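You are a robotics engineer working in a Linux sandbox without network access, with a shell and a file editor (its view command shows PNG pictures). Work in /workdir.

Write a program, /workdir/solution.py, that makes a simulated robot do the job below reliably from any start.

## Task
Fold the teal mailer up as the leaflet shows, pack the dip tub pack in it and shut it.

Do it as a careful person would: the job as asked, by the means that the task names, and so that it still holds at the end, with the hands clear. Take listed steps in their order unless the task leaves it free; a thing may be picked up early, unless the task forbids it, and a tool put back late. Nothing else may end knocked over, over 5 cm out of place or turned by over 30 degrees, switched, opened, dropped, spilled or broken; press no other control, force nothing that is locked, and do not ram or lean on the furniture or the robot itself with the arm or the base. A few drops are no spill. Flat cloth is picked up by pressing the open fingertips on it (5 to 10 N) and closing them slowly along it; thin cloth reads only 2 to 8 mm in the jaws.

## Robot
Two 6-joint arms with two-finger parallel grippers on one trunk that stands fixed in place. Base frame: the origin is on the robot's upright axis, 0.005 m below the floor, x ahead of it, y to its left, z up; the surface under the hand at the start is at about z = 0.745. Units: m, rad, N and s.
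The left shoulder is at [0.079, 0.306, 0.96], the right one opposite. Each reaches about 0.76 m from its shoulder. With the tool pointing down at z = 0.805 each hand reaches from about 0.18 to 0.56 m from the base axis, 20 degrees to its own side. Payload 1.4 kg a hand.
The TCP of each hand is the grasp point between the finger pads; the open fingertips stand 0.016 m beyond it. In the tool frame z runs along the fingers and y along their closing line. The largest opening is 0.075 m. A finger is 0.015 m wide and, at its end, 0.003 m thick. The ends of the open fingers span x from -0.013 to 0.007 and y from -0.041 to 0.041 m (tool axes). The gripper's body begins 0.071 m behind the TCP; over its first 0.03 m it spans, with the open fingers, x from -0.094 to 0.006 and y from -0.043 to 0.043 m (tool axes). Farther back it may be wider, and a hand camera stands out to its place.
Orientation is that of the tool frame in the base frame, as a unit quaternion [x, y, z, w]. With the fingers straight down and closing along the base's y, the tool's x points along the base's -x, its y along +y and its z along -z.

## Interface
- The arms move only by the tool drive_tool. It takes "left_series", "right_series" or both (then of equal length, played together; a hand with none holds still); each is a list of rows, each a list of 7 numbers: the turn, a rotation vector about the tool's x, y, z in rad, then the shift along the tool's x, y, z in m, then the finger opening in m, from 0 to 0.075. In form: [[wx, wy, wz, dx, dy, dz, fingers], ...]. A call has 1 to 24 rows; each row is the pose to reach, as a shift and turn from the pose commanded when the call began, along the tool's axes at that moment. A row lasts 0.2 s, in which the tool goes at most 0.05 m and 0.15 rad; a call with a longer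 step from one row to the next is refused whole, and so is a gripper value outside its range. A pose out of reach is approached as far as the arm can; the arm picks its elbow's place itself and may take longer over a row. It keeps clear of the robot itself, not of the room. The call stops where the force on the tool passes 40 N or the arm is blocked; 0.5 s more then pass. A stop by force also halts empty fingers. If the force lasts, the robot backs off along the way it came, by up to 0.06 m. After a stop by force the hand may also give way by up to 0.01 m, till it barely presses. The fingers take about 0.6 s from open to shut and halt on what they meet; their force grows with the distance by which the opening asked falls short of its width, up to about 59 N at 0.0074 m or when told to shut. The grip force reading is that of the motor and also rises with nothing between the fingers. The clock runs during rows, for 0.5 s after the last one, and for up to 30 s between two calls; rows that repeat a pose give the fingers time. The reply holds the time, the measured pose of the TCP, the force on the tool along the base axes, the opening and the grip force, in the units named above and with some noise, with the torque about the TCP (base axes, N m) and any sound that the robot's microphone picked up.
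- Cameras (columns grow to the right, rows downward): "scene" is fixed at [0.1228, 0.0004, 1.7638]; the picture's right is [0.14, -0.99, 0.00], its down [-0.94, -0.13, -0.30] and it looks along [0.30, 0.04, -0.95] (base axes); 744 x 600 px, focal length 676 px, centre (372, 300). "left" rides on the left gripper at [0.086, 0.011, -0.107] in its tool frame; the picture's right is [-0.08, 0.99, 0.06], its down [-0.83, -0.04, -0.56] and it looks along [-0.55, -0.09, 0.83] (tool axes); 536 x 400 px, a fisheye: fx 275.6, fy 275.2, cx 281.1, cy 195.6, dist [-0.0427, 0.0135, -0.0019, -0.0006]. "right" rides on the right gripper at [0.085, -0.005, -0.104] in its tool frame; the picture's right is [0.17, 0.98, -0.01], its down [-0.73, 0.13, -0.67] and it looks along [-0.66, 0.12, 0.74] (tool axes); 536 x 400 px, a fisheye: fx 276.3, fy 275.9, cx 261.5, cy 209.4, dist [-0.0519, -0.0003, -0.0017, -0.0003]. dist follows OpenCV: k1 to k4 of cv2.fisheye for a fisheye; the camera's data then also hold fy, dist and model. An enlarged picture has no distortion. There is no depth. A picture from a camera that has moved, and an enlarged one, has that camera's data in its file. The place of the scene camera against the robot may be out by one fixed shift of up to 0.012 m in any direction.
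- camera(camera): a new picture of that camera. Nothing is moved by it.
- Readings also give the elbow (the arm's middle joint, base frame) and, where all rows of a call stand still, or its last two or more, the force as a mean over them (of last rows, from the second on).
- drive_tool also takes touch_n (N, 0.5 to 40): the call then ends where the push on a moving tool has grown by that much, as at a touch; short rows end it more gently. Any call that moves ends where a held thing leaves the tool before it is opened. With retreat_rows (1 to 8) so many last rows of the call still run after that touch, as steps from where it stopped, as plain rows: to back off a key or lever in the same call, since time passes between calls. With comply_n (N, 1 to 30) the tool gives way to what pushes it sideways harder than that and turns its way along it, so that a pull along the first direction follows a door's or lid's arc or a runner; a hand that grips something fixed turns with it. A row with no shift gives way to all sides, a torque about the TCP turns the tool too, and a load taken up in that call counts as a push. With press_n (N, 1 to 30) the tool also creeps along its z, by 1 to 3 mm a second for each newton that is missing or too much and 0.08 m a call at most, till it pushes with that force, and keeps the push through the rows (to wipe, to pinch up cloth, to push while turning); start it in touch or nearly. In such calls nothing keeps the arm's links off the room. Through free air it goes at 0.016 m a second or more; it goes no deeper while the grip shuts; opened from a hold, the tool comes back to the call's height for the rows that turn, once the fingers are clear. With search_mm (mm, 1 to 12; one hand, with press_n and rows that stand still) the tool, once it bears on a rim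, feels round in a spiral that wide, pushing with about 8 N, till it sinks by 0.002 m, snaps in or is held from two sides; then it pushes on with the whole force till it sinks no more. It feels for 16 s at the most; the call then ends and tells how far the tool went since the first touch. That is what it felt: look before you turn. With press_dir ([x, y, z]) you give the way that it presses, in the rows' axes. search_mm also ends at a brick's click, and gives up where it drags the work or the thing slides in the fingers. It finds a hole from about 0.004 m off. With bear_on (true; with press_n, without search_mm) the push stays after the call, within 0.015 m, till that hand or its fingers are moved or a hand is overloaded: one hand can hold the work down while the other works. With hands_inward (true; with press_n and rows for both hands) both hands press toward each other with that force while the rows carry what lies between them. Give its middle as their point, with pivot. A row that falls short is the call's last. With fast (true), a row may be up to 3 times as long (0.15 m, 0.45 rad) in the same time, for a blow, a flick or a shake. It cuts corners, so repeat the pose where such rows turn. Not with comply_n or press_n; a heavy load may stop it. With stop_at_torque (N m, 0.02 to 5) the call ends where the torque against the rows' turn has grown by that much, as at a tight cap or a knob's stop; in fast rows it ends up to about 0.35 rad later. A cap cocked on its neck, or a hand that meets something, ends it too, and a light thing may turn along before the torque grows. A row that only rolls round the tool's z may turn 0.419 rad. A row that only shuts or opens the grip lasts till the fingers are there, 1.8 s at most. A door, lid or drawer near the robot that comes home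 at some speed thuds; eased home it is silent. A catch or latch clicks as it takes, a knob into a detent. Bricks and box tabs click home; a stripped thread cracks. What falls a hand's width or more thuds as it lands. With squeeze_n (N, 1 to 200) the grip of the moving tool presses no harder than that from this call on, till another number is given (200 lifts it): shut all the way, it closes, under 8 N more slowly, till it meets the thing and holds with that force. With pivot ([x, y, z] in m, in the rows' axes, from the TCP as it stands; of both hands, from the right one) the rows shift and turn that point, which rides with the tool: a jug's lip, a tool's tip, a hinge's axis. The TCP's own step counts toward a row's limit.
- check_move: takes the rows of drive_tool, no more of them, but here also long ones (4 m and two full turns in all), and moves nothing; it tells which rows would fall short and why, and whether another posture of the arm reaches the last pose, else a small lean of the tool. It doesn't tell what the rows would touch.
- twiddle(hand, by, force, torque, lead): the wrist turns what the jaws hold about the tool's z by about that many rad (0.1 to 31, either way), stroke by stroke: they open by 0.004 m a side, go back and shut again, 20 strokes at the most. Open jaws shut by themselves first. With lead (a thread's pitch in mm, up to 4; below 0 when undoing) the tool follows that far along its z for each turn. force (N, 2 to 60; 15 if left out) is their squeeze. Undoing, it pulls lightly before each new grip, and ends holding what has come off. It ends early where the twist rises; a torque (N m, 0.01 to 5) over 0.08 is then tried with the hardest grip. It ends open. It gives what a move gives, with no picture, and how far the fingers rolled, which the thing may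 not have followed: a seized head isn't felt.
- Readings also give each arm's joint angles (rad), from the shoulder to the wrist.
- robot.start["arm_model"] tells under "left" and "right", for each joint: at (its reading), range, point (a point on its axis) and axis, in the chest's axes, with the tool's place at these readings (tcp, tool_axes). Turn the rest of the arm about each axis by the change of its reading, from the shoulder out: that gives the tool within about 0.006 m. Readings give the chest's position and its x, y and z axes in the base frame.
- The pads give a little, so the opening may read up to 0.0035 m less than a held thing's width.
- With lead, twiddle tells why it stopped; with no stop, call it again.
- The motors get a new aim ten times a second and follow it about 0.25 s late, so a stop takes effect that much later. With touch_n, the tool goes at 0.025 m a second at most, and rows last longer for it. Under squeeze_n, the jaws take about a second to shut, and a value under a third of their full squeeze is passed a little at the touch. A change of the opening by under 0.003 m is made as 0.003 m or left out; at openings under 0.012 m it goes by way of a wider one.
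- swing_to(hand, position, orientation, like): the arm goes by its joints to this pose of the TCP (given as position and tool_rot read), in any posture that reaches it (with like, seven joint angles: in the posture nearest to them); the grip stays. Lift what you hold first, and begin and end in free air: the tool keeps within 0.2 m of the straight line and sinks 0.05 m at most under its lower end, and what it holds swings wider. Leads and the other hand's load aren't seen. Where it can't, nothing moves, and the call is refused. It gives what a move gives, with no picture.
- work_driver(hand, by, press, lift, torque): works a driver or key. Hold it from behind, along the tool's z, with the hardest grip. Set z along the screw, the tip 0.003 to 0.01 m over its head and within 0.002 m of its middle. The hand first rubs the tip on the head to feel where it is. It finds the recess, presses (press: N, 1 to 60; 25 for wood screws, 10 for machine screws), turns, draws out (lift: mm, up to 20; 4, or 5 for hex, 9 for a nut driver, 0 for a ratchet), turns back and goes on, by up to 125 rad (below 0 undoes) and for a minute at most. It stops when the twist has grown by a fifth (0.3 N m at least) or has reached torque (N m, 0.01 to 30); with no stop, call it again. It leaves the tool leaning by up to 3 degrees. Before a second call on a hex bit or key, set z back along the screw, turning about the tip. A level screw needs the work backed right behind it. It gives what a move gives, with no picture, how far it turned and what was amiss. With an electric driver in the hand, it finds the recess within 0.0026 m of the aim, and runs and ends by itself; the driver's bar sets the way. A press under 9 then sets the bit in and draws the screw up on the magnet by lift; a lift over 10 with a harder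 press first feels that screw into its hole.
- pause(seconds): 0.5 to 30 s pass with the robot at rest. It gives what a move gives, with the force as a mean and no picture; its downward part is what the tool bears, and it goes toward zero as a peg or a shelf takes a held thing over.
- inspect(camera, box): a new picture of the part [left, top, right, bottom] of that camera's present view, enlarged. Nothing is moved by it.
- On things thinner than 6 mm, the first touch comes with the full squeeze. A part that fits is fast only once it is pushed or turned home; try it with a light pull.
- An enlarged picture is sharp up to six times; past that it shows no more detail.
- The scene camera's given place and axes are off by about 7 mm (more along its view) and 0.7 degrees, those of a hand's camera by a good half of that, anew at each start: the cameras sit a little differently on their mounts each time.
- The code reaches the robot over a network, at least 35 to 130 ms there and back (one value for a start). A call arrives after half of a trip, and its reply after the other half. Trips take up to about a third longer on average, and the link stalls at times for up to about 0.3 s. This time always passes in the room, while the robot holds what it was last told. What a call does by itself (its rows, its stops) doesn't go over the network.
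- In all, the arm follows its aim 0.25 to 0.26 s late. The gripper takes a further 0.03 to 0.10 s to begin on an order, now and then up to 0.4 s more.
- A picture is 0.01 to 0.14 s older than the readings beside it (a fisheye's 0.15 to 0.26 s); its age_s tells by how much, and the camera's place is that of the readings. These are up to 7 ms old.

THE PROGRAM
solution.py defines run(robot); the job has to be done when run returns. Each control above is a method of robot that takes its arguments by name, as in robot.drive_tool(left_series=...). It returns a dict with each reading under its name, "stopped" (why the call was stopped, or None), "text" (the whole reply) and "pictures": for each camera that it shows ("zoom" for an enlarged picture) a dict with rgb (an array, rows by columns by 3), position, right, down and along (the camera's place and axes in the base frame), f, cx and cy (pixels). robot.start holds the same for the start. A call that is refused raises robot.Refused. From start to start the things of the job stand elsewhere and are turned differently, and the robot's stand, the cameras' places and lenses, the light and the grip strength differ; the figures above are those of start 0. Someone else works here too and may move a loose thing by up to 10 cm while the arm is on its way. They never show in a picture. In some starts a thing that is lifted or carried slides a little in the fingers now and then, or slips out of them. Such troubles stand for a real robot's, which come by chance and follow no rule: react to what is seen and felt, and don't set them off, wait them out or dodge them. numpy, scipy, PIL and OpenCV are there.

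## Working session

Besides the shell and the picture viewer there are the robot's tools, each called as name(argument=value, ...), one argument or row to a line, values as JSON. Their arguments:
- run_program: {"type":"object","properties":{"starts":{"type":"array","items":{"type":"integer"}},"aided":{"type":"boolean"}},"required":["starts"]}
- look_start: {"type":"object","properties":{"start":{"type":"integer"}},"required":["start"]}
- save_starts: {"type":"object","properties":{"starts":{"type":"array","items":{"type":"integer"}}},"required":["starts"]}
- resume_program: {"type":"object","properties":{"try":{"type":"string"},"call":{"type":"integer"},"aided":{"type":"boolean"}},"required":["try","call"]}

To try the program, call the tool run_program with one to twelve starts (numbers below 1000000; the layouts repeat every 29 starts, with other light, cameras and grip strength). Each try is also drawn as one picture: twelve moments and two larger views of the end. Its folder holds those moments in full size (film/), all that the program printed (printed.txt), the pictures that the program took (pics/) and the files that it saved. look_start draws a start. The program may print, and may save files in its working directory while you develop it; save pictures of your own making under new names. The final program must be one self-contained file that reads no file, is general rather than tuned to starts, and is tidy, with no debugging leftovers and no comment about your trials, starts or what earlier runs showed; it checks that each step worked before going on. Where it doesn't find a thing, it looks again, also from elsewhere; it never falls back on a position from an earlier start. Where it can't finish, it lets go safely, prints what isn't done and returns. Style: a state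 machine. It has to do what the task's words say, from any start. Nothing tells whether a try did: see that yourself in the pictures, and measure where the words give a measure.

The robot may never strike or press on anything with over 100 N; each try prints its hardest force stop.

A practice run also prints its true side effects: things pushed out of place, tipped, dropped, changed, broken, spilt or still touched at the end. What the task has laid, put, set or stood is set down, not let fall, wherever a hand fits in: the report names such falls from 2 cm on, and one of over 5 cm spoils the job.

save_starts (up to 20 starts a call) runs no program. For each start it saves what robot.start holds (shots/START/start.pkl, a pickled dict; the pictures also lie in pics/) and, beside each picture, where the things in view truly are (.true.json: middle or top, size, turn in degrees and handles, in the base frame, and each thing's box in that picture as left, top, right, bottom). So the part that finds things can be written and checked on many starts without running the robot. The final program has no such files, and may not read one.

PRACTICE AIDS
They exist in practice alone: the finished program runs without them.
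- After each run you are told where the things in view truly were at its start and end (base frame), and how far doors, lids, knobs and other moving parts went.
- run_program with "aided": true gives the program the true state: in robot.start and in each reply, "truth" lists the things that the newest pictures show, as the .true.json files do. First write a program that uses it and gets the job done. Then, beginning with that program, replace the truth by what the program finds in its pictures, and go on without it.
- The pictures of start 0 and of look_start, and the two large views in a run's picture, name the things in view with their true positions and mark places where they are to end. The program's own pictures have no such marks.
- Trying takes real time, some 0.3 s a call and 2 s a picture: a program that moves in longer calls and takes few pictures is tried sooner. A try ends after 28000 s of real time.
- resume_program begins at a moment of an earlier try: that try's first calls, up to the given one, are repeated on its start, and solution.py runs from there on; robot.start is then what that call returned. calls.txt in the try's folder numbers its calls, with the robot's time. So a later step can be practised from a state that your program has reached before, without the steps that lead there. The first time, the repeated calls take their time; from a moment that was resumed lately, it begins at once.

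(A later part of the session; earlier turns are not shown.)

run_program(
  starts=[148,177,136,124,125,126,127,128,129,130,131,132],
  aided=false,
)

```text
start 148: the program ran to its end; ended at 1082 s after 831 calls; force stops 0; side effects: none; picture: runs/107_start148/film.png
truly, at the start (base frame, m): teal mailer middle [0.477, 0.074, 0.737], turned -62.0 degrees; dip tub pack middle [0.674, -0.263, 0.756], turned -84.0 degrees; teal mailer inside top [0.481, 0.076, 0.739], turned -62.0 degrees; teal mailer left front ear middle [0.342, 0.14, 0.737], turned to -0.0 degrees (shut 90.0, open 0.0); teal mailer left outer wall middle [0.414, 0.192, 0.737], turned to -0.0 degrees (shut 90.0, open 0.0); teal mailer left wall top middle [0.397, 0.223, 0.737], turned to 0.0 degrees (shut 90.0, open 0.0); teal mailer front wall middle [0.399, 0.032, 0.737], turned to 0.0 degrees (shut 90.0, open 0.0); teal mailer left inner wall middle [0.38, 0.254, 0.737], turned to 0.0 degrees (shut 90.0, open 0.0); teal mailer left back ear middle [0.496, 0.224, 0.737], turned to 0.0 degrees (shut 90.0, open 0.0); teal mailer back wall middle [0.556, 0.117, 0.737], turned to -0.0 degrees (shut 90.0, open 0.0); teal mailer right front ear middle [0.458, -0.075, 0.737], turned to -0.0 degrees (shut 90.0, open 0.0); teal mailer right outer wall middle [0.541, -0.043, 0.737], turned to -0.0 degrees (shut 90.0, open 0.0); teal mailer left lid wing middle [0.58, 0.259, 0.737], turned to 0.0 degrees (shut 90.0, open 0.0); teal mailer right wall top middle [0.558, -0.074, 0.737], turned to 0.0 degrees (shut 90.0, open 0.0); teal mailer lid middle [0.633, 0.159, 0.737], turned to -0.0 degrees (shut 90.0, open 0.0); teal mailer right back ear middle [0.613, 0.009, 0.737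], turned to 0.0 degrees (shut 90.0, open 0.0)
truly, at the end (base frame, m): teal mailer middle [0.394, 0.0, 0.737], turned -91.0 degrees; teal mailer inside top [0.399, 0.0, 0.739], turned -91.0 degrees
truly, parts that move: teal mailer left front ear turns from 90 (shut) to 0 (open) degrees: -0 at the start, -0 to 164.8 on the way, 89.5 at the end; teal mailer left outer wall turns from 90 (shut) to 0 (open) degrees: -0 at the start, -0.5 to 90.4 on the way, 89.6 at the end; teal mailer left wall top turns from 90 (shut) to 0 (open) degrees: 0 at the start, 0 to 97.7 on the way, 93.6 at the end; teal mailer front wall turns from 90 (shut) to 0 (open) degrees: 0 at the start, -5 to 109 on the way, 89.2 at the end; teal mailer left inner wall turns from 90 (shut) to 0 (open) degrees: 0 at the start, 0 to 106.1 on the way, 85.8 at the end; teal mailer left back ear turns from 90 (shut) to 0 (open) degrees: 0 at the start, -0.1 to 153.5 on the way, 89.5 at the end; teal mailer back wall turns from 90 (shut) to 0 (open) degrees: -0 at the start, -0 to 134.8 on the way, 91.2 at the end; teal mailer right front ear turns from 90 (shut) to 0 (open) degrees: -0 at the start, -0 to 164.8 on the way, 89.5 at the end
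The mailer is folded, packed and shut.

start 177: the program ran to its end; ended at 1001 s after 779 calls; force stops 0; side effects: none; picture: runs/107_start177/film.png
truly, at the start (base frame, m): teal mailer middle [0.477, 0.074, 0.737], turned -62.0 degrees; dip tub pack middle [0.674, -0.263, 0.756], turned -84.0 degrees; teal mailer inside top [0.481, 0.076, 0.739], turned -62.0 degrees; teal mailer left front ear middle [0.342, 0.14, 0.737], turned to -0.0 degrees (shut 90.0, open 0.0); teal mailer left outer wall middle [0.414, 0.192, 0.737], turned to -0.0 degrees (shut 90.0, open 0.0); teal mailer left wall top middle [0.397, 0.223, 0.737], turned to 0.0 degrees (shut 90.0, open 0.0); teal mailer left inner wall middle [0.38, 0.254, 0.737], turned to 0.0 degrees (shut 90.0, open 0.0); teal mailer front wall middle [0.399, 0.032, 0.737], turned to 0.0 degrees (shut 90.0, open 0.0); teal mailer left back ear middle [0.496, 0.224, 0.737], turned to 0.0 degrees (shut 90.0, open 0.0); teal mailer back wall middle [0.556, 0.117, 0.737], turned to -0.0 degrees (shut 90.0, open 0.0); teal mailer left lid wing middle [0.58, 0.259, 0.737], turned to 0.0 degrees (shut 90.0, open 0.0); teal mailer right front ear middle [0.458, -0.075, 0.737], turned to -0.0 degrees (shut 90.0, open 0.0); teal mailer lid middle [0.633, 0.159, 0.737], turned to -0.0 degrees (shut 90.0, open 0.0); teal mailer right outer wall middle [0.541, -0.043, 0.737], turned to -0.0 degrees (shut 90.0, open 0.0); teal mailer right back ear middle [0.613, 0.009, 0.737], turned to 0.0 degrees (shut 90.0, open 0.0); teal mailer right wall top middle [0.558, -0.074, 0.737], turned to 0.0 degrees (shut 90.0, open 0.0)
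truly, at the end (base frame, m): teal mailer middle [0.391, -0.001, 0.737], turned -90.0 degrees; teal mailer inside top [0.396, -0.001, 0.739], turned -90.0 degrees
truly, parts that move: teal mailer left front ear turns from 90 (shut) to 0 (open) degrees: -0 at the start, -0 to 162.6 on the way, 89.5 at the end; teal mailer left outer wall turns from 90 (shut) to 0 (open) degrees: -0 at the start, -0.3 to 90.6 on the way, 89.6 at the end; teal mailer left wall top turns from 90 (shut) to 0 (open) degrees: 0 at the start, 0 to 99.2 on the way, 92.6 at the end; teal mailer left inner wall turns from 90 (shut) to 0 (open) degrees: 0 at the start, 0 to 103.6 on the way, 86.8 at the end; teal mailer front wall turns from 90 (shut) to 0 (open) degrees: 0 at the start, -6.5 to 108.8 on the way, 89.2 at the end; teal mailer left back ear turns from 90 (shut) to 0 (open) degrees: 0 at the start, -0.1 to 164.8 on the way, 89.5 at the end; teal mailer back wall turns from 90 (shut) to 0 (open) degrees: -0 at the start, -0 to 134.4 on the way, 91.2 at the end; teal mailer left lid wing turns from 90 (shut) to 0 (open) degrees: 0 at the start, -1.5 to 159.1 on the way, 94.9 at the end
The mailer is folded, packed and shut.

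start 136: the program ran to its end; ended at 992 s after 795 calls; force stops 0; side effects: none; picture: runs/107_start136/film.png
truly, at the start (base frame, m): teal mailer middle [0.47, 0.197, 0.739], turned -97.0 degrees; dip tub pack middle [0.666, -0.025, 0.758], turned 73.0 degrees; teal mailer inside top [0.474, 0.197, 0.741], turned -97.0 degrees; teal mailer front wall middle [0.386, 0.207, 0.739], turned to 0.0 degrees (shut 90.0, open 0.0); teal mailer left front ear middle [0.401, 0.323, 0.739], turned to -0.0 degrees (shut 90.0, open 0.0); teal mailer left outer wall middle [0.485, 0.321, 0.739], turned to -0.0 degrees (shut 90.0, open 0.0); teal mailer left wall top middle [0.488, 0.353, 0.739], turned to 0.0 degrees (shut 90.0, open 0.0); teal mailer right front ear middle [0.374, 0.092, 0.739], turned to -0.0 degrees (shut 90.0, open 0.0); teal mailer left inner wall middle [0.492, 0.384, 0.739], turned to 0.0 degrees (shut 90.0, open 0.0); teal mailer left back ear middle [0.567, 0.303, 0.739], turned to 0.0 degrees (shut 90.0, open 0.0); teal mailer back wall middle [0.555, 0.187, 0.739], turned to -0.0 degrees (shut 90.0, open 0.0); teal mailer right outer wall middle [0.456, 0.074, 0.739], turned to -0.0 degrees (shut 90.0, open 0.0); teal mailer right wall top middle [0.452, 0.042, 0.739], turned to 0.0 degrees (shut 90.0, open 0.0); teal mailer right back ear middle [0.54, 0.072, 0.739], turned to 0.0 degrees (shut 90.0, open 0.0); teal mailer right inner wall middle [0.448, 0.01, 0.739], turned to 0.0 degrees (shut 90.0, open 0.0); teal mailer left lid wing middle [0.65, 0.282, 0.739], turned to 0.0 degrees (shut 90.0, open 0.0)
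truly, at the end (base frame, m): teal mailer middle [0.401, 0.005, 0.739], turned -87.0 degrees
truly, parts that move: teal mailer front wall turns from 90 (shut) to 0 (open) degrees: 0 at the start, -5.4 to 109.3 on the way, 89.1 at the end; teal mailer left front ear turns from 90 (shut) to 0 (open) degrees: -0 at the start, -0 to 166.2 on the way, 89.5 at the end; teal mailer left outer wall turns from 90 (shut) to 0 (open) degrees: -0 at the start, -0.8 to 90.6 on the way, 89.5 at the end; teal mailer left wall top turns from 90 (shut) to 0 (open) degrees: 0 at the start, 0 to 98.4 on the way, 89.1 at the end; teal mailer right front ear turns from 90 (shut) to 0 (open) degrees: -0 at the start, -0 to 164.4 on the way, 89.5 at the end; teal mailer left inner wall turns from 90 (shut) to 0 (open) degrees: 0 at the start, 0 to 110.7 on the way, 90.2 at the end; teal mailer left back ear turns from 90 (shut) to 0 (open) degrees: 0 at the start, -0.1 to 164.3 on the way, 89.5 at the end; teal mailer back wall turns from 90 (shut) to 0 (open) degrees: -0 at the start, -0 to 135.2 on the way, 91.3 at the end
The mailer is folded, packed and shut.

start 124: the program ran to its end; ended at 1043 s after 816 calls; force stops 0; side effects: none; picture: runs/107_start124/film.png
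truly, at the start (base frame, m): teal mailer middle [0.461, 0.312, 0.751], turned -121.0 degrees; dip tub pack middle [0.664, -0.042, 0.77], turned 66.0 degrees; teal mailer inside top [0.464, 0.31, 0.753], turned -121.0 degrees; teal mailer right front ear middle [0.337, 0.25, 0.751], turned to -0.0 degrees (shut 90.0, open 0.0); teal mailer right outer wall middle [0.397, 0.204, 0.751], turned to -0.0 degrees (shut 90.0, open 0.0); teal mailer right wall top middle [0.382, 0.178, 0.751], turned to 0.0 degrees (shut 90.0, open 0.0); teal mailer front wall middle [0.395, 0.351, 0.751], turned to -0.0 degrees (shut 90.0, open 0.0); teal mailer right inner wall middle [0.367, 0.153, 0.751], turned to 0.0 degrees (shut 90.0, open 0.0); teal mailer right back ear middle [0.467, 0.173, 0.751], turned to 0.0 degrees (shut 90.0, open 0.0); teal mailer back wall middle [0.527, 0.272, 0.751], turned to -0.0 degrees (shut 90.0, open 0.0); teal mailer left front ear middle [0.456, 0.45, 0.751], turned to -0.0 degrees (shut 90.0, open 0.0); teal mailer right lid wing middle [0.538, 0.143, 0.751], turned to 0.0 degrees (shut 90.0, open 0.0); teal mailer left outer wall middle [0.525, 0.419, 0.751], turned to -0.0 degrees (shut 90.0, open 0.0); teal mailer lid middle [0.592, 0.234, 0.751], turned to -0.0 degrees (shut 90.0, open 0.0); teal mailer left wall top middle [0.541, 0.445, 0.751], turned to 0.0 degrees (shut 90.0, open 0.0); teal mailer left back ear middle [0.586, 0.373, 0.751], turned to 0.0 degrees (shut 90.0, open 0.0)
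truly, at the end (base frame, m): teal mailer middle [0.395, -0.009, 0.751], turned -90.0 degrees; teal mailer inside top [0.398, -0.009, 0.753], turned -90.0 degrees
truly, parts that move: teal mailer right front ear turns from 90 (shut) to 0 (open) degrees: -0 at the start, -0 to 165.2 on the way, 89.4 at the end; teal mailer right outer wall turns from 90 (shut) to 0 (open) degrees: -0 at the start, -0 to 90.5 on the way, 89.5 at the end; teal mailer right wall top turns from 90 (shut) to 0 (open) degrees: 0 at the start, -0.2 to 99.6 on the way, 89.3 at the end; teal mailer front wall turns from 90 (shut) to 0 (open) degrees: -0 at the start, -0.8 to 108.9 on the way, 89 at the end; teal mailer right inner wall turns from 90 (shut) to 0 (open) degrees: 0 at the start, -0.3 to 112.1 on the way, 89.9 at the end; teal mailer right back ear turns from 90 (shut) to 0 (open) degrees: 0 at the start, -0.1 to 155.4 on the way, 89.4 at the end; teal mailer back wall turns from 90 (shut) to 0 (open) degrees: -0 at the start, -0 to 131.1 on the way, 91.4 at the end; teal mailer left front ear turns from 90 (shut) to 0 (open) degrees: -0 at the start, -0 to 166.2 on the way, 89.4 at the end
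The mailer is folded, packed and shut.

start 125: the program ran to its end; ended at 976 s after 778 calls; force stops 0; side effects: none; picture: runs/107_start125/film.png
truly, at the start (base frame, m): teal mailer middle [0.472, 0.154, 0.745], turned -110.0 degrees; dip tub pack middle [0.412, -0.168, 0.764], turned -23.0 degrees; teal mailer inside top [0.476, 0.153, 0.747], turned -110.0 degrees; teal mailer left front ear middle [0.433, 0.295, 0.745], turned to -0.0 degrees (shut 90.0, open 0.0); teal mailer front wall middle [0.391, 0.184, 0.745], turned to 0.0 degrees (shut 90.0, open 0.0); teal mailer right inner wall middle [0.402, -0.033, 0.745], turned to 0.0 degrees (shut 90.0, open 0.0); teal mailer left outer wall middle [0.517, 0.276, 0.745], turned to -0.0 degrees (shut 90.0, open 0.0); teal mailer right wall top middle [0.414, 0.0, 0.745], turned to 0.0 degrees (shut 90.0, open 0.0); teal mailer left wall top middle [0.529, 0.309, 0.745], turned to 0.0 degrees (shut 90.0, open 0.0); teal mailer left inner wall middle [0.541, 0.341, 0.745], turned to 0.0 degrees (shut 90.0, open 0.0); teal mailer right outer wall middle [0.426, 0.032, 0.745], turned to 0.0 degrees (shut 90.0, open 0.0); teal mailer right front ear middle [0.351, 0.073, 0.745], turned to -0.0 degrees (shut 90.0, open 0.0); teal mailer left back ear middle [0.593, 0.236, 0.745], turned to 0.0 degrees (shut 90.0, open 0.0); teal mailer right back ear middle [0.51, 0.013, 0.745], turned to 0.0 degrees (shut 90.0, open 0.0); teal mailer back wall middle [0.553, 0.124, 0.745], turned to -0.0 degrees (shut 90.0, open 0.0); teal mailer right lid wing middle [0.595, -0.009, 0.745], turned to 0.0 degrees (shut 90.0, open 0.0)
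truly, at the end (base frame, m): teal mailer middle [0.406, -0.003, 0.745], turned -91.0 degrees; teal mailer inside top [0.41, -0.003, 0.747], turned -91.0 degrees
truly, parts that move: teal mailer left front ear turns from 90 (shut) to 0 (open) degrees: -0 at the start, -0 to 162.7 on the way, 89.5 at the end; teal mailer front wall turns from 90 (shut) to 0 (open) degrees: 0 at the start, -4.4 to 109.5 on the way, 89.2 at the end; teal mailer right inner wall turns from 90 (shut) to 0 (open) degrees: 0 at the start, 0 to 111.3 on the way, 90.4 at the end; teal mailer left outer wall turns from 90 (shut) to 0 (open) degrees: -0 at the start, -0.9 to 90.6 on the way, 89.6 at the end; teal mailer right wall top turns from 90 (shut) to 0 (open) degrees: 0 at the start, 0 to 99.7 on the way, 88.9 at the end; teal mailer left wall top turns from 90 (shut) to 0 (open) degrees: 0 at the start, 0 to 99.2 on the way, 88.2 at the end; teal mailer left inner wall turns from 90 (shut) to 0 (open) degrees: 0 at the start, 0 to 112.2 on the way, 91.1 at the end; teal mailer right outer wall turns from 90 (shut) to 0 (open) degrees: 0 at the start, -0.3 to 90.4 on the way, 89.6 at the end
The mailer is folded, packed and shut.

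start 126: the program ran to its end; ended at 980 s after 805 calls; force stops 0; side effects: none; picture: runs/107_start126/film.png
truly, at the start (base frame, m): teal mailer middle [0.326, 0.118, 0.733], turned -134.0 degrees; dip tub pack middle [0.486, -0.241, 0.752], turned -45.0 degrees; teal mailer inside top [0.329, 0.115, 0.735], turned -134.0 degrees; teal mailer front wall middle [0.266, 0.177, 0.733], turned to 0.0 degrees (shut 90.0, open 0.0); teal mailer back wall middle [0.387, 0.059, 0.733], turned to -0.0 degrees (shut 90.0, open 0.0); teal mailer right front ear middle [0.183, 0.09, 0.733], turned to -0.0 degrees (shut 90.0, open 0.0); teal mailer right outer wall middle [0.237, 0.027, 0.733], turned to -0.0 degrees (shut 90.0, open 0.0); teal mailer left front ear middle [0.35, 0.262, 0.733], turned to -0.0 degrees (shut 90.0, open 0.0); teal mailer left outer wall middle [0.415, 0.209, 0.733], turned to -0.0 degrees (shut 90.0, open 0.0); teal mailer right wall top middle [0.215, 0.004, 0.733], turned to 0.0 degrees (shut 90.0, open 0.0); teal mailer left wall top middle [0.437, 0.232, 0.733], turned to 0.0 degrees (shut 90.0, open 0.0); teal mailer right back ear middle [0.302, -0.025, 0.733], turned to 0.0 degrees (shut 90.0, open 0.0); teal mailer left back ear middle [0.469, 0.146, 0.733], turned to 0.0 degrees (shut 90.0, open 0.0); teal mailer right inner wall middle [0.193, -0.018, 0.733], turned to 0.0 degrees (shut 90.0, open 0.0); teal mailer left inner wall middle [0.459, 0.255, 0.733], turned to 0.0 degrees (shut 90.0, open 0.0); teal mailer lid middle [0.446, 0.002, 0.733], turned to -0.0 degrees (shut 90.0, open 0.0)
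truly, at the end (base frame, m): teal mailer middle [0.372, -0.001, 0.733], turned -90.0 degrees
truly, parts that move: teal mailer front wall turns from 90 (shut) to 0 (open) degrees: 0 at the start, -0.9 to 108.8 on the way, 89.1 at the end; teal mailer back wall turns from 90 (shut) to 0 (open) degrees: -0 at the start, -0 to 135.4 on the way, 91.3 at the end; teal mailer right front ear turns from 90 (shut) to 0 (open) degrees: -0 at the start, -0 to 165.4 on the way, 89.5 at the end; teal mailer right outer wall turns from 90 (shut) to 0 (open) degrees: -0 at the start, -0 to 90.5 on the way, 89.5 at the end; teal mailer left front ear turns from 90 (shut) to 0 (open) degrees: -0 at the start, -0 to 166.3 on the way, 89.5 at the end; teal mailer left outer wall turns from 90 (shut) to 0 (open) degrees: -0 at the start, -0 to 90.6 on the way, 89.5 at the end; teal mailer right wall top turns from 90 (shut) to 0 (open) degrees: 0 at the start, 0 to 99.5 on the way, 87.3 at the end; teal mailer left wall top turns from 90 (shut) to 0 (open) degrees: 0 at the start, 0 to 99.4 on the way, 87.7 at the end
The mailer is folded, packed and shut.

start 127: the program ran to its end; ended at 989 s after 774 calls; force stops 0; side effects: none; picture: runs/107_start127/film.png
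truly, at the start (base frame, m): teal mailer middle [0.269, 0.107, 0.732], turned -89.0 degrees; dip tub pack middle [0.363, -0.185, 0.751], turned 174.0 degrees; teal mailer inside top [0.273, 0.107, 0.734], turned -89.0 degrees; teal mailer right wall top middle [0.273, -0.062, 0.732], turned to 0.0 degrees (shut 90.0, open 0.0); teal mailer right inner wall middle [0.274, -0.097, 0.732], turned to 0.0 degrees (shut 90.0, open 0.0); teal mailer right back ear middle [0.358, -0.013, 0.732], turned to 0.0 degrees (shut 90.0, open 0.0); teal mailer right outer wall middle [0.272, -0.027, 0.732], turned to -0.0 degrees (shut 90.0, open 0.0); teal mailer right lid wing middle [0.445, -0.002, 0.732], turned to 0.0 degrees (shut 90.0, open 0.0); teal mailer right front ear middle [0.186, -0.017, 0.732], turned to -0.0 degrees (shut 90.0, open 0.0); teal mailer left outer wall middle [0.265, 0.241, 0.732], turned to -0.0 degrees (shut 90.0, open 0.0); teal mailer left back ear middle [0.351, 0.232, 0.732], turned to 0.0 degrees (shut 90.0, open 0.0); teal mailer back wall middle [0.356, 0.109, 0.732], turned to -0.0 degrees (shut 90.0, open 0.0); teal mailer left wall top middle [0.264, 0.276, 0.732], turned to 0.0 degrees (shut 90.0, open 0.0); teal mailer left front ear middle [0.18, 0.227, 0.732], turned to -0.0 degrees (shut 90.0, open 0.0); teal mailer front wall middle [0.181, 0.105, 0.732], turned to -0.0 degrees (shut 90.0, open 0.0); teal mailer left inner wall middle [0.263, 0.311, 0.732], turned to 0.0 degrees (shut 90.0, open 0.0)
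truly, at the end (base frame, m): teal mailer middle [0.389, -0.006, 0.732], turned -91.0 degrees; teal mailer inside top [0.393, -0.006, 0.734], turned -91.0 degrees
truly, parts that move: teal mailer right wall top turns from 90 (shut) to 0 (open) degrees: 0 at the start, -0.2 to 99.6 on the way, 88.3 at the end; teal mailer right inner wall turns from 90 (shut) to 0 (open) degrees: 0 at the start, 0 to 109.3 on the way, 91 at the end; teal mailer right back ear turns from 90 (shut) to 0 (open) degrees: 0 at the start, -0.2 to 155.7 on the way, 89.5 at the end; teal mailer right outer wall turns from 90 (shut) to 0 (open) degrees: -0 at the start, -0.5 to 90.4 on the way, 89.6 at the end; teal mailer right lid wing turns from 90 (shut) to 0 (open) degrees: 0 at the start, -1.8 to 157.8 on the way, 93.8 at the end; teal mailer right front ear turns from 90 (shut) to 0 (open) degrees: -0 at the start, -0 to 164.3 on the way, 89.5 at the end; teal mailer left outer wall turns from 90 (shut) to 0 (open) degrees: -0 at the start, -0.7 to 90.6 on the way, 89.6 at the end; teal mailer left back ear turns from 90 (shut) to 0 (open) degrees: 0 at the start, -0.1 to 166.1 on the way, 89.5 at the end
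The mailer is folded, packed and shut.

start 128: the program ran to its end; ended at 962 s after 771 calls; force stops 0; side effects: none; picture: runs/107_start128/film.png
truly, at the start (base frame, m): teal mailer middle [0.465, 0.18, 0.742], turned -93.0 degrees; dip tub pack middle [0.579, -0.075, 0.76], turned 39.0 degrees; teal mailer inside top [0.469, 0.18, 0.743], turned -93.0 degrees; teal mailer left front ear middle [0.39, 0.299, 0.742], turned to -0.0 degrees (shut 90.0, open 0.0); teal mailer front wall middle [0.383, 0.184, 0.742], turned to 0.0 degrees (shut 90.0, open 0.0); teal mailer left outer wall middle [0.471, 0.302, 0.742], turned to -0.0 degrees (shut 90.0, open 0.0); teal mailer left wall top middle [0.472, 0.332, 0.742], turned to 0.0 degrees (shut 90.0, open 0.0); teal mailer left inner wall middle [0.474, 0.362, 0.742], turned to 0.0 degrees (shut 90.0, open 0.0); teal mailer right front ear middle [0.378, 0.069, 0.742], turned to -0.0 degrees (shut 90.0, open 0.0); teal mailer left back ear middle [0.551, 0.291, 0.742], turned to 0.0 degrees (shut 90.0, open 0.0); teal mailer back wall middle [0.547, 0.176, 0.742], turned to -0.0 degrees (shut 90.0, open 0.0); teal mailer right outer wall middle [0.459, 0.058, 0.742], turned to -0.0 degrees (shut 90.0, open 0.0); teal mailer right wall top middle [0.457, 0.028, 0.742], turned to 0.0 degrees (shut 90.0, open 0.0); teal mailer right back ear middle [0.539, 0.061, 0.742], turned to 0.0 degrees (shut 90.0, open 0.0); teal mailer left lid wing middle [0.632, 0.274, 0.742], turned to 0.0 degrees (shut 90.0, open 0.0); teal mailer right inner wall middle [0.455, -0.002, 0.742], turned to 0.0 degrees (shut 90.0, open 0.0)
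truly, at the end (base frame, m): teal mailer middle [0.414, -0.007, 0.742], turned -91.0 degrees; teal mailer inside top [0.418, -0.007, 0.743], turned -91.0 degrees
truly, parts that move: teal mailer left front ear turns from 90 (shut) to 0 (open) degrees: -0 at the start, -0 to 166.1 on the way, 89.5 at the end; teal mailer front wall turns from 90 (shut) to 0 (open) degrees: 0 at the start, -2.6 to 109.1 on the way, 89.1 at the end; teal mailer left outer wall turns from 90 (shut) to 0 (open) degrees: -0 at the start, -0.4 to 90.6 on the way, 89.5 at the end; teal mailer left wall top turns from 90 (shut) to 0 (open) degrees: 0 at the start, 0 to 99.3 on the way, 87.5 at the end; teal mailer left inner wall turns from 90 (shut) to 0 (open) degrees: 0 at the start, 0 to 112.1 on the way, 91.7 at the end; teal mailer right front ear turns from 90 (shut) to 0 (open) degrees: -0 at the start, -0 to 164.7 on the way, 89.5 at the end; teal mailer left back ear turns from 90 (shut) to 0 (open) degrees: 0 at the start, 0 to 161.1 on the way, 89.5 at the end; teal mailer back wall turns from 90 (shut) to 0 (open) degrees: -0 at the start, -0 to 132.8 on the way, 91.4 at the end
The mailer is folded, packed and shut.

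start 129: the program ran to its end; ended at 1034 s after 837 calls; force stops 0; side effects: none; picture: runs/107_start129/film.png
truly, at the start (base frame, m): teal mailer middle [0.278, 0.224, 0.74], turned -87.0 degrees; dip tub pack middle [0.384, -0.18, 0.758], turned -25.0 degrees; teal mailer inside top [0.282, 0.224, 0.741], turned -87.0 degrees; teal mailer left outer wall middle [0.272, 0.351, 0.74], turned to -0.0 degrees (shut 90.0, open 0.0); teal mailer left wall top middle [0.27, 0.382, 0.74], turned to 0.0 degrees (shut 90.0, open 0.0); teal mailer left back ear middle [0.357, 0.349, 0.74], turned to 0.0 degrees (shut 90.0, open 0.0); teal mailer left inner wall middle [0.268, 0.413, 0.74], turned to 0.0 degrees (shut 90.0, open 0.0); teal mailer left front ear middle [0.187, 0.341, 0.74], turned to -0.0 degrees (shut 90.0, open 0.0); teal mailer back wall middle [0.365, 0.228, 0.74], turned to -0.0 degrees (shut 90.0, open 0.0); teal mailer front wall middle [0.192, 0.219, 0.74], turned to 0.0 degrees (shut 90.0, open 0.0); teal mailer left lid wing middle [0.445, 0.341, 0.74], turned to 0.0 degrees (shut 90.0, open 0.0); teal mailer lid middle [0.45, 0.232, 0.74], turned to -0.0 degrees (shut 90.0, open 0.0); teal mailer right outer wall middle [0.284, 0.096, 0.74], turned to -0.0 degrees (shut 90.0, open 0.0); teal mailer right back ear middle [0.369, 0.106, 0.74], turned to 0.0 degrees (shut 90.0, open 0.0); teal mailer right front ear middle [0.199, 0.098, 0.74], turned to -0.0 degrees (shut 90.0, open 0.0); teal mailer right wall top middle [0.286, 0.065, 0.74], turned to 0.0 degrees (shut 90.0, open 0.0)
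truly, at the end (base frame, m): teal mailer middle [0.389, -0.002, 0.74], turned -91.0 degrees; teal mailer inside top [0.393, -0.002, 0.741], turned -91.0 degrees
truly, parts that move: teal mailer left outer wall turns from 90 (shut) to 0 (open) degrees: -0 at the start, -0 to 90.7 on the way, 89.5 at the end; teal mailer left wall top turns from 90 (shut) to 0 (open) degrees: 0 at the start, 0 to 98.8 on the way, 87.7 at the end; teal mailer left back ear turns from 90 (shut) to 0 (open) degrees: 0 at the start, -0.1 to 164.8 on the way, 89.5 at the end; teal mailer left inner wall turns from 90 (shut) to 0 (open) degrees: 0 at the start, 0 to 110.4 on the way, 91.6 at the end; teal mailer left front ear turns from 90 (shut) to 0 (open) degrees: -0 at the start, -0 to 166 on the way, 89.5 at the end; teal mailer back wall turns from 90 (shut) to 0 (open) degrees: -0 at the start, -0 to 135.4 on the way, 91.4 at the end; teal mailer front wall turns from 90 (shut) to 0 (open) degrees: 0 at the start, 0 to 110 on the way, 89.1 at the end; teal mailer left lid wing turns from 90 (shut) to 0 (open) degrees: 0 at the start, 0 to 154.9 on the way, 88.9 at the end
park_pack: the pack has been moved
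The mailer is folded, packed and shut.

start 130: the program ran to its end; ended at 1039 s after 831 calls; force stops 0; side effects: none; picture: runs/107_start130/film.png
truly, at the start (base frame, m): teal mailer middle [0.411, 0.212, 0.744], turned -101.0 degrees; dip tub pack middle [0.48, -0.09, 0.763], turned 27.0 degrees; teal mailer inside top [0.415, 0.211, 0.746], turned -101.0 degrees; teal mailer left front ear middle [0.353, 0.348, 0.744], turned to -0.0 degrees (shut 90.0, open 0.0); teal mailer front wall middle [0.329, 0.228, 0.744], turned to 0.0 degrees (shut 90.0, open 0.0); teal mailer left outer wall middle [0.436, 0.342, 0.744], turned to -0.0 degrees (shut 90.0, open 0.0); teal mailer left wall top middle [0.443, 0.375, 0.744], turned to 0.0 degrees (shut 90.0, open 0.0); teal mailer left inner wall middle [0.449, 0.408, 0.744], turned to 0.0 degrees (shut 90.0, open 0.0); teal mailer right front ear middle [0.306, 0.108, 0.744], turned to -0.0 degrees (shut 90.0, open 0.0); teal mailer left back ear middle [0.516, 0.316, 0.744], turned to 0.0 degrees (shut 90.0, open 0.0); teal mailer back wall middle [0.494, 0.196, 0.744], turned to -0.0 degrees (shut 90.0, open 0.0); teal mailer right outer wall middle [0.386, 0.082, 0.744], turned to -0.0 degrees (shut 90.0, open 0.0); teal mailer right wall top middle [0.379, 0.049, 0.744], turned to 0.0 degrees (shut 90.0, open 0.0); teal mailer right back ear middle [0.469, 0.076, 0.744], turned to 0.0 degrees (shut 90.0, open 0.0); teal mailer left lid wing middle [0.597, 0.291, 0.744], turned to 0.0 degrees (shut 90.0, open 0.0); teal mailer lid middle [0.575, 0.18, 0.744], turned to -0.0 degrees (shut 90.0, open 0.0)
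truly, at the end (base frame, m): teal mailer middle [0.398, -0.011, 0.744], turned -91.0 degrees; teal mailer inside top [0.402, -0.011, 0.746], turned -91.0 degrees
truly, parts that move: teal mailer left front ear turns from 90 (shut) to 0 (open) degrees: -0 at the start, -0 to 165.6 on the way, 89.5 at the end; teal mailer front wall turns from 90 (shut) to 0 (open) degrees: 0 at the start, -6 to 105.5 on the way, 89.2 at the end; teal mailer left outer wall turns from 90 (shut) to 0 (open) degrees: -0 at the start, -0.5 to 90.5 on the way, 89.5 at the end; teal mailer left wall top turns from 90 (shut) to 0 (open) degrees: 0 at the start, 0 to 99 on the way, 91.2 at the end; teal mailer left inner wall turns from 90 (shut) to 0 (open) degrees: 0 at the start, 0 to 109.3 on the way, 88.2 at the end; teal mailer right front ear turns from 90 (shut) to 0 (open) degrees: -0 at the start, -0 to 165.9 on the way, 89.5 at the end; teal mailer left back ear turns from 90 (shut) to 0 (open) degrees: 0 at the start, 0 to 153.8 on the way, 89.5 at the end; teal mailer back wall turns from 90 (shut) to 0 (open) degrees: -0 at the start, -0 to 133.1 on the way, 91.2 at the end
The mailer is folded, packed and shut.

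start 131: the program ran to its end; ended at 1009 s after 818 calls; force stops 0; side effects: none; picture: runs/107_start131/film.png
truly, at the start (base frame, m): teal mailer middle [0.414, 0.236, 0.743], turned -84.0 degrees; dip tub pack middle [0.466, -0.148, 0.761], turned -6.0 degrees; teal mailer inside top [0.418, 0.236, 0.744], turned -84.0 degrees; teal mailer front wall middle [0.333, 0.228, 0.743], turned to 0.0 degrees (shut 90.0, open 0.0); teal mailer left front ear middle [0.321, 0.351, 0.743], turned to -0.0 degrees (shut 90.0, open 0.0); teal mailer left outer wall middle [0.401, 0.365, 0.743], turned to -0.0 degrees (shut 90.0, open 0.0); teal mailer right front ear middle [0.346, 0.105, 0.743], turned to -0.0 degrees (shut 90.0, open 0.0); teal mailer left wall top middle [0.397, 0.395, 0.743], turned to 0.0 degrees (shut 90.0, open 0.0); teal mailer left inner wall middle [0.395, 0.425, 0.743], turned to 0.0 degrees (shut 90.0, open 0.0); teal mailer back wall middle [0.495, 0.244, 0.743], turned to -0.0 degrees (shut 90.0, open 0.0); teal mailer right outer wall middle [0.427, 0.106, 0.743], turned to -0.0 degrees (shut 90.0, open 0.0); teal mailer left back ear middle [0.481, 0.367, 0.743], turned to 0.0 degrees (shut 90.0, open 0.0); teal mailer right wall top middle [0.43, 0.076, 0.743], turned to 0.0 degrees (shut 90.0, open 0.0); teal mailer right back ear middle [0.506, 0.121, 0.743], turned to 0.0 degrees (shut 90.0, open 0.0); teal mailer right inner wall middle [0.433, 0.046, 0.743], turned to 0.0 degrees (shut 90.0, open 0.0); teal mailer lid middle [0.574, 0.252, 0.743], turned to -0.0 degrees (shut 90.0, open 0.0)
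truly, at the end (base frame, m): teal mailer middle [0.39, -0.011, 0.743], turned -90.0 degrees; teal mailer inside top [0.394, -0.011, 0.744], turned -90.0 degrees
truly, parts that move: teal mailer front wall turns from 90 (shut) to 0 (open) degrees: 0 at the start, -1.5 to 108.3 on the way, 89 at the end; teal mailer left front ear turns from 90 (shut) to 0 (open) degrees: -0 at the start, -0 to 165 on the way, 89.5 at the end; teal mailer left outer wall turns from 90 (shut) to 0 (open) degrees: -0 at the start, -0.1 to 90.6 on the way, 89.5 at the end; teal mailer right front ear turns from 90 (shut) to 0 (open) degrees: -0 at the start, -0 to 165.8 on the way, 89.5 at the end; teal mailer left wall top turns from 90 (shut) to 0 (open) degrees: 0 at the start, 0 to 99 on the way, 88.8 at the end; teal mailer left inner wall turns from 90 (shut) to 0 (open) degrees: 0 at the start, 0 to 109.4 on the way, 90.5 at the end; teal mailer back wall turns from 90 (shut) to 0 (open) degrees: -0 at the start, -0 to 131.7 on the way, 91.4 at the end; teal mailer right outer wall turns from 90 (shut) to 0 (open) degrees: -0 at the start, -0.1 to 90.5 on the way, 89.5 at the end
The mailer is folded, packed and shut.

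start 132: the program ran to its end; ended at 1000 s after 811 calls; force stops 0; side effects: none; picture: runs/107_start132/film.png
truly, at the start (base frame, m): teal mailer middle [0.349, 0.105, 0.732], turned -85.0 degrees; dip tub pack middle [0.306, -0.215, 0.751], turned -145.0 degrees; teal mailer inside top [0.354, 0.106, 0.734], turned -85.0 degrees; teal mailer left outer wall middle [0.337, 0.231, 0.732], turned to -0.0 degrees (shut 90.0, open 0.0); teal mailer left back ear middle [0.424, 0.233, 0.732], turned to 0.0 degrees (shut 90.0, open 0.0); teal mailer back wall middle [0.437, 0.114, 0.732], turned to -0.0 degrees (shut 90.0, open 0.0); teal mailer left wall top middle [0.334, 0.263, 0.732], turned to 0.0 degrees (shut 90.0, open 0.0); teal mailer left front ear middle [0.251, 0.216, 0.732], turned to -0.0 degrees (shut 90.0, open 0.0); teal mailer front wall middle [0.262, 0.097, 0.732], turned to 0.0 degrees (shut 90.0, open 0.0); teal mailer left inner wall middle [0.331, 0.294, 0.732], turned to 0.0 degrees (shut 90.0, open 0.0); teal mailer left lid wing middle [0.513, 0.229, 0.732], turned to 0.0 degrees (shut 90.0, open 0.0); teal mailer lid middle [0.522, 0.122, 0.732], turned to -0.0 degrees (shut 90.0, open 0.0); teal mailer right inner wall middle [0.367, -0.083, 0.732], turned to 0.0 degrees (shut 90.0, open 0.0); teal mailer right outer wall middle [0.361, -0.02, 0.732], turned to -0.0 degrees (shut 90.0, open 0.0); teal mailer right back ear middle [0.446, -0.006, 0.732], turned to 0.0 degrees (shut 90.0, open 0.0); teal mailer right wall top middle [0.364, -0.052, 0.732], turned to 0.0 degrees (shut 90.0, open 0.0)
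truly, at the end (base frame, m): teal mailer middle [0.39, 0.001, 0.732], turned -89.0 degrees
truly, parts that move: teal mailer left outer wall turns from 90 (shut) to 0 (open) degrees: -0 at the start, -0.8 to 90.7 on the way, 89.5 at the end; teal mailer left back ear turns from 90 (shut) to 0 (open) degrees: 0 at the start, -0.2 to 162.8 on the way, 89.5 at the end; teal mailer back wall turns from 90 (shut) to 0 (open) degrees: -0 at the start, -0 to 136.1 on the way, 91.3 at the end; teal mailer left wall top turns from 90 (shut) to 0 (open) degrees: 0 at the start, 0 to 99 on the way, 89.9 at the end; teal mailer left front ear turns from 90 (shut) to 0 (open) degrees: -0 at the start, -0 to 166.1 on the way, 89.5 at the end; teal mailer front wall turns from 90 (shut) to 0 (open) degrees: 0 at the start, -3.3 to 109.7 on the way, 89.1 at the end; teal mailer left inner wall turns from 90 (shut) to 0 (open) degrees: 0 at the start, 0 to 104.8 on the way, 89.4 at the end; teal mailer left lid wing turns from 90 (shut) to 0 (open) degrees: 0 at the start, 0 to 157.5 on the way, 93.7 at the end
The mailer is folded, packed and shut.
```

```bash
cd /workdir; cat t/endpics.py; python3 t/endpics.py 107 148 177 136 124 125 126 127 128 129 130 131 132; ls runs/107_start148 runs/107_start148/film; for s in 148 177 136 124 125 126 127 128 129 130 131 132; do echo "$s: $(cat runs/107_start$s/printed.txt | tr '\n' '|')"; done
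```

```text
import cv2, numpy as np, glob, sys
run, starts = sys.argv[1], list(map(int, sys.argv[2:]))
def tile(f, s):
    im=cv2.imread(f); k=min(266/im.shape[1],240/im.shape[0]); im=cv2.resize(im,None,fx=k,fy=k,interpolation=cv2.INTER_AREA)
    t=np.zeros((240,266,3),np.uint8); t[:im.shape[0],:im.shape[1]]=np.uint8(255*(im/255.)**.7); cv2.putText(t,str(s),(3,18),0,.6,(0,255,255),2); return t
T=[]
for s in starts:
    z=sorted(glob.glob(f'/workdir/runs/{run}_start{s}/pics/*_zoom.png'),key=lambda f:int(f.split('/')[-1].split('_')[0]))
    T+=[tile(z[-4],s),tile(z[-1],s)]
T+=[T[0]*0]*(-len(T)%6)
cv2.imwrite(f'/workdir/view/close{run}.png',np.vstack([np.hstack(T[i:i+6]) for i in range(0,len(T),6)]))
runs/107_start148:
calls.txt
film
film.png
pics
printed.txt
solution.py

runs/107_start148/film:
00_0s.png
01_51s.png
02_86s.png
03_127s.png
04_167s.png
05_269s.png
06_387s.png
07_578s.png
08_679s.png
09_772s.png
10_905s.png
11_1082s.png
148: The mailer is folded, packed and shut.|
177: The mailer is folded, packed and shut.|
136: The mailer is folded, packed and shut.|
124: The mailer is folded, packed and shut.|
125: The mailer is folded, packed and shut.|
126: The mailer is folded, packed and shut.|
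127: The mailer is folded, packed and shut.|
128: The mailer is folded, packed and shut.|
129: park_pack: the pack has been moved|The mailer is folded, packed and shut.|
130: The mailer is folded, packed and shut.|
131: The mailer is folded, packed and shut.|
132: The mailer is folded, packed and shut.|
```

View /workdir/view/close107.png

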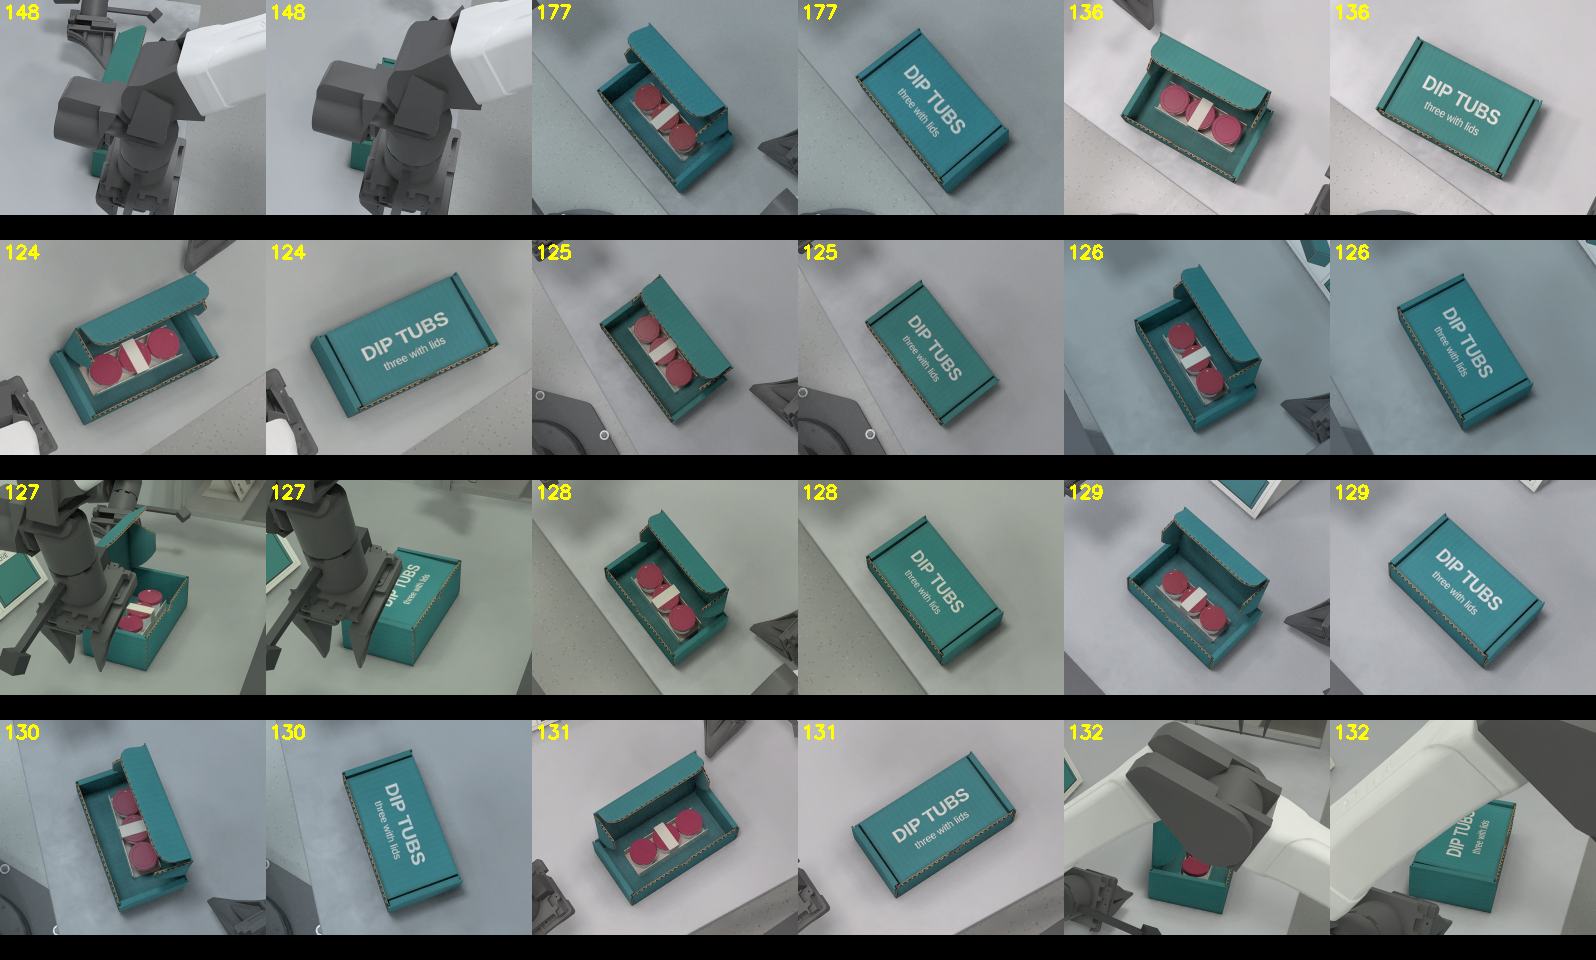

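View /workdir/runs/107_start148/film.png

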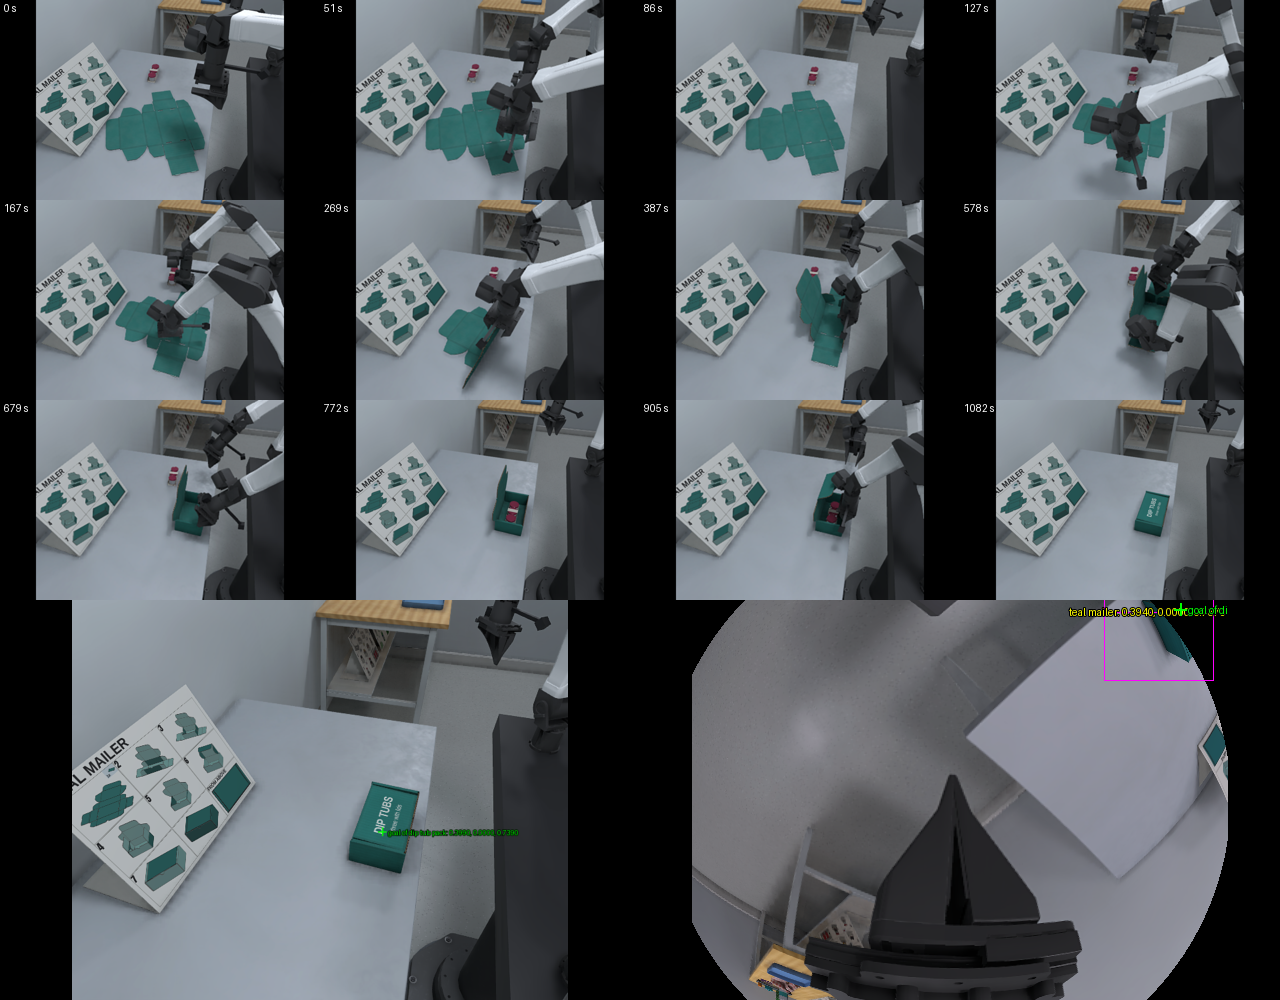

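```bash
cd /workdir && cat > t/lastframes.py <<'EOF'
import cv2, numpy as np, glob, sys
run, starts = sys.argv[1], list(map(int, sys.argv[2:]))
T=[]
for s in starts:
    im=cv2.imread(f'/workdir/runs/{run}_start{s}/film.png')[600:1000,72:568]
    im=np.uint8(255*(im/255.)**.8); im=np.ascontiguousarray(im)
    cv2.putText(im,str(s),(3,22),0,.8,(0,255,255),2); T.append(im)
T+=[T[0]*0]*(-len(T)%4)
cv2.imwrite(f'/workdir/view/last{run}.jpg',np.vstack([np.hstack(T[i:i+4]) for i in range(0,len(T),4)]),[1,92])
EOF
python3 t/lastframes.py 107 148 177 136 124 125 126 127 128 129 130 131 132; python3 t/lastframes.py 104 112 113 114 115 116 117 118 119 120 121 122 123; cmp solution.py final_c.py && cmp solution.py runs/107_start148/solution.py && echo same; grep -n -E '^(import|from) ' solution.py; grep -n -E 'open\(|pickle|imread|imwrite|np\.load|np\.save' solution.py; grep -n -i -E '#.*(start [0-9]|trial|earlier run|tried|run [0-9])' solution.py
```

```text
same
11:import re
12:from collections import Counter
13:from copy import copy, deepcopy
14:from enum import Enum
15:from functools import lru_cache, partial
16:from typing import NamedTuple
18:import cv2
19:import numpy as np
20:from scipy.optimize import least_squares
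21:from scipy.spatial.transform import Rotation
```

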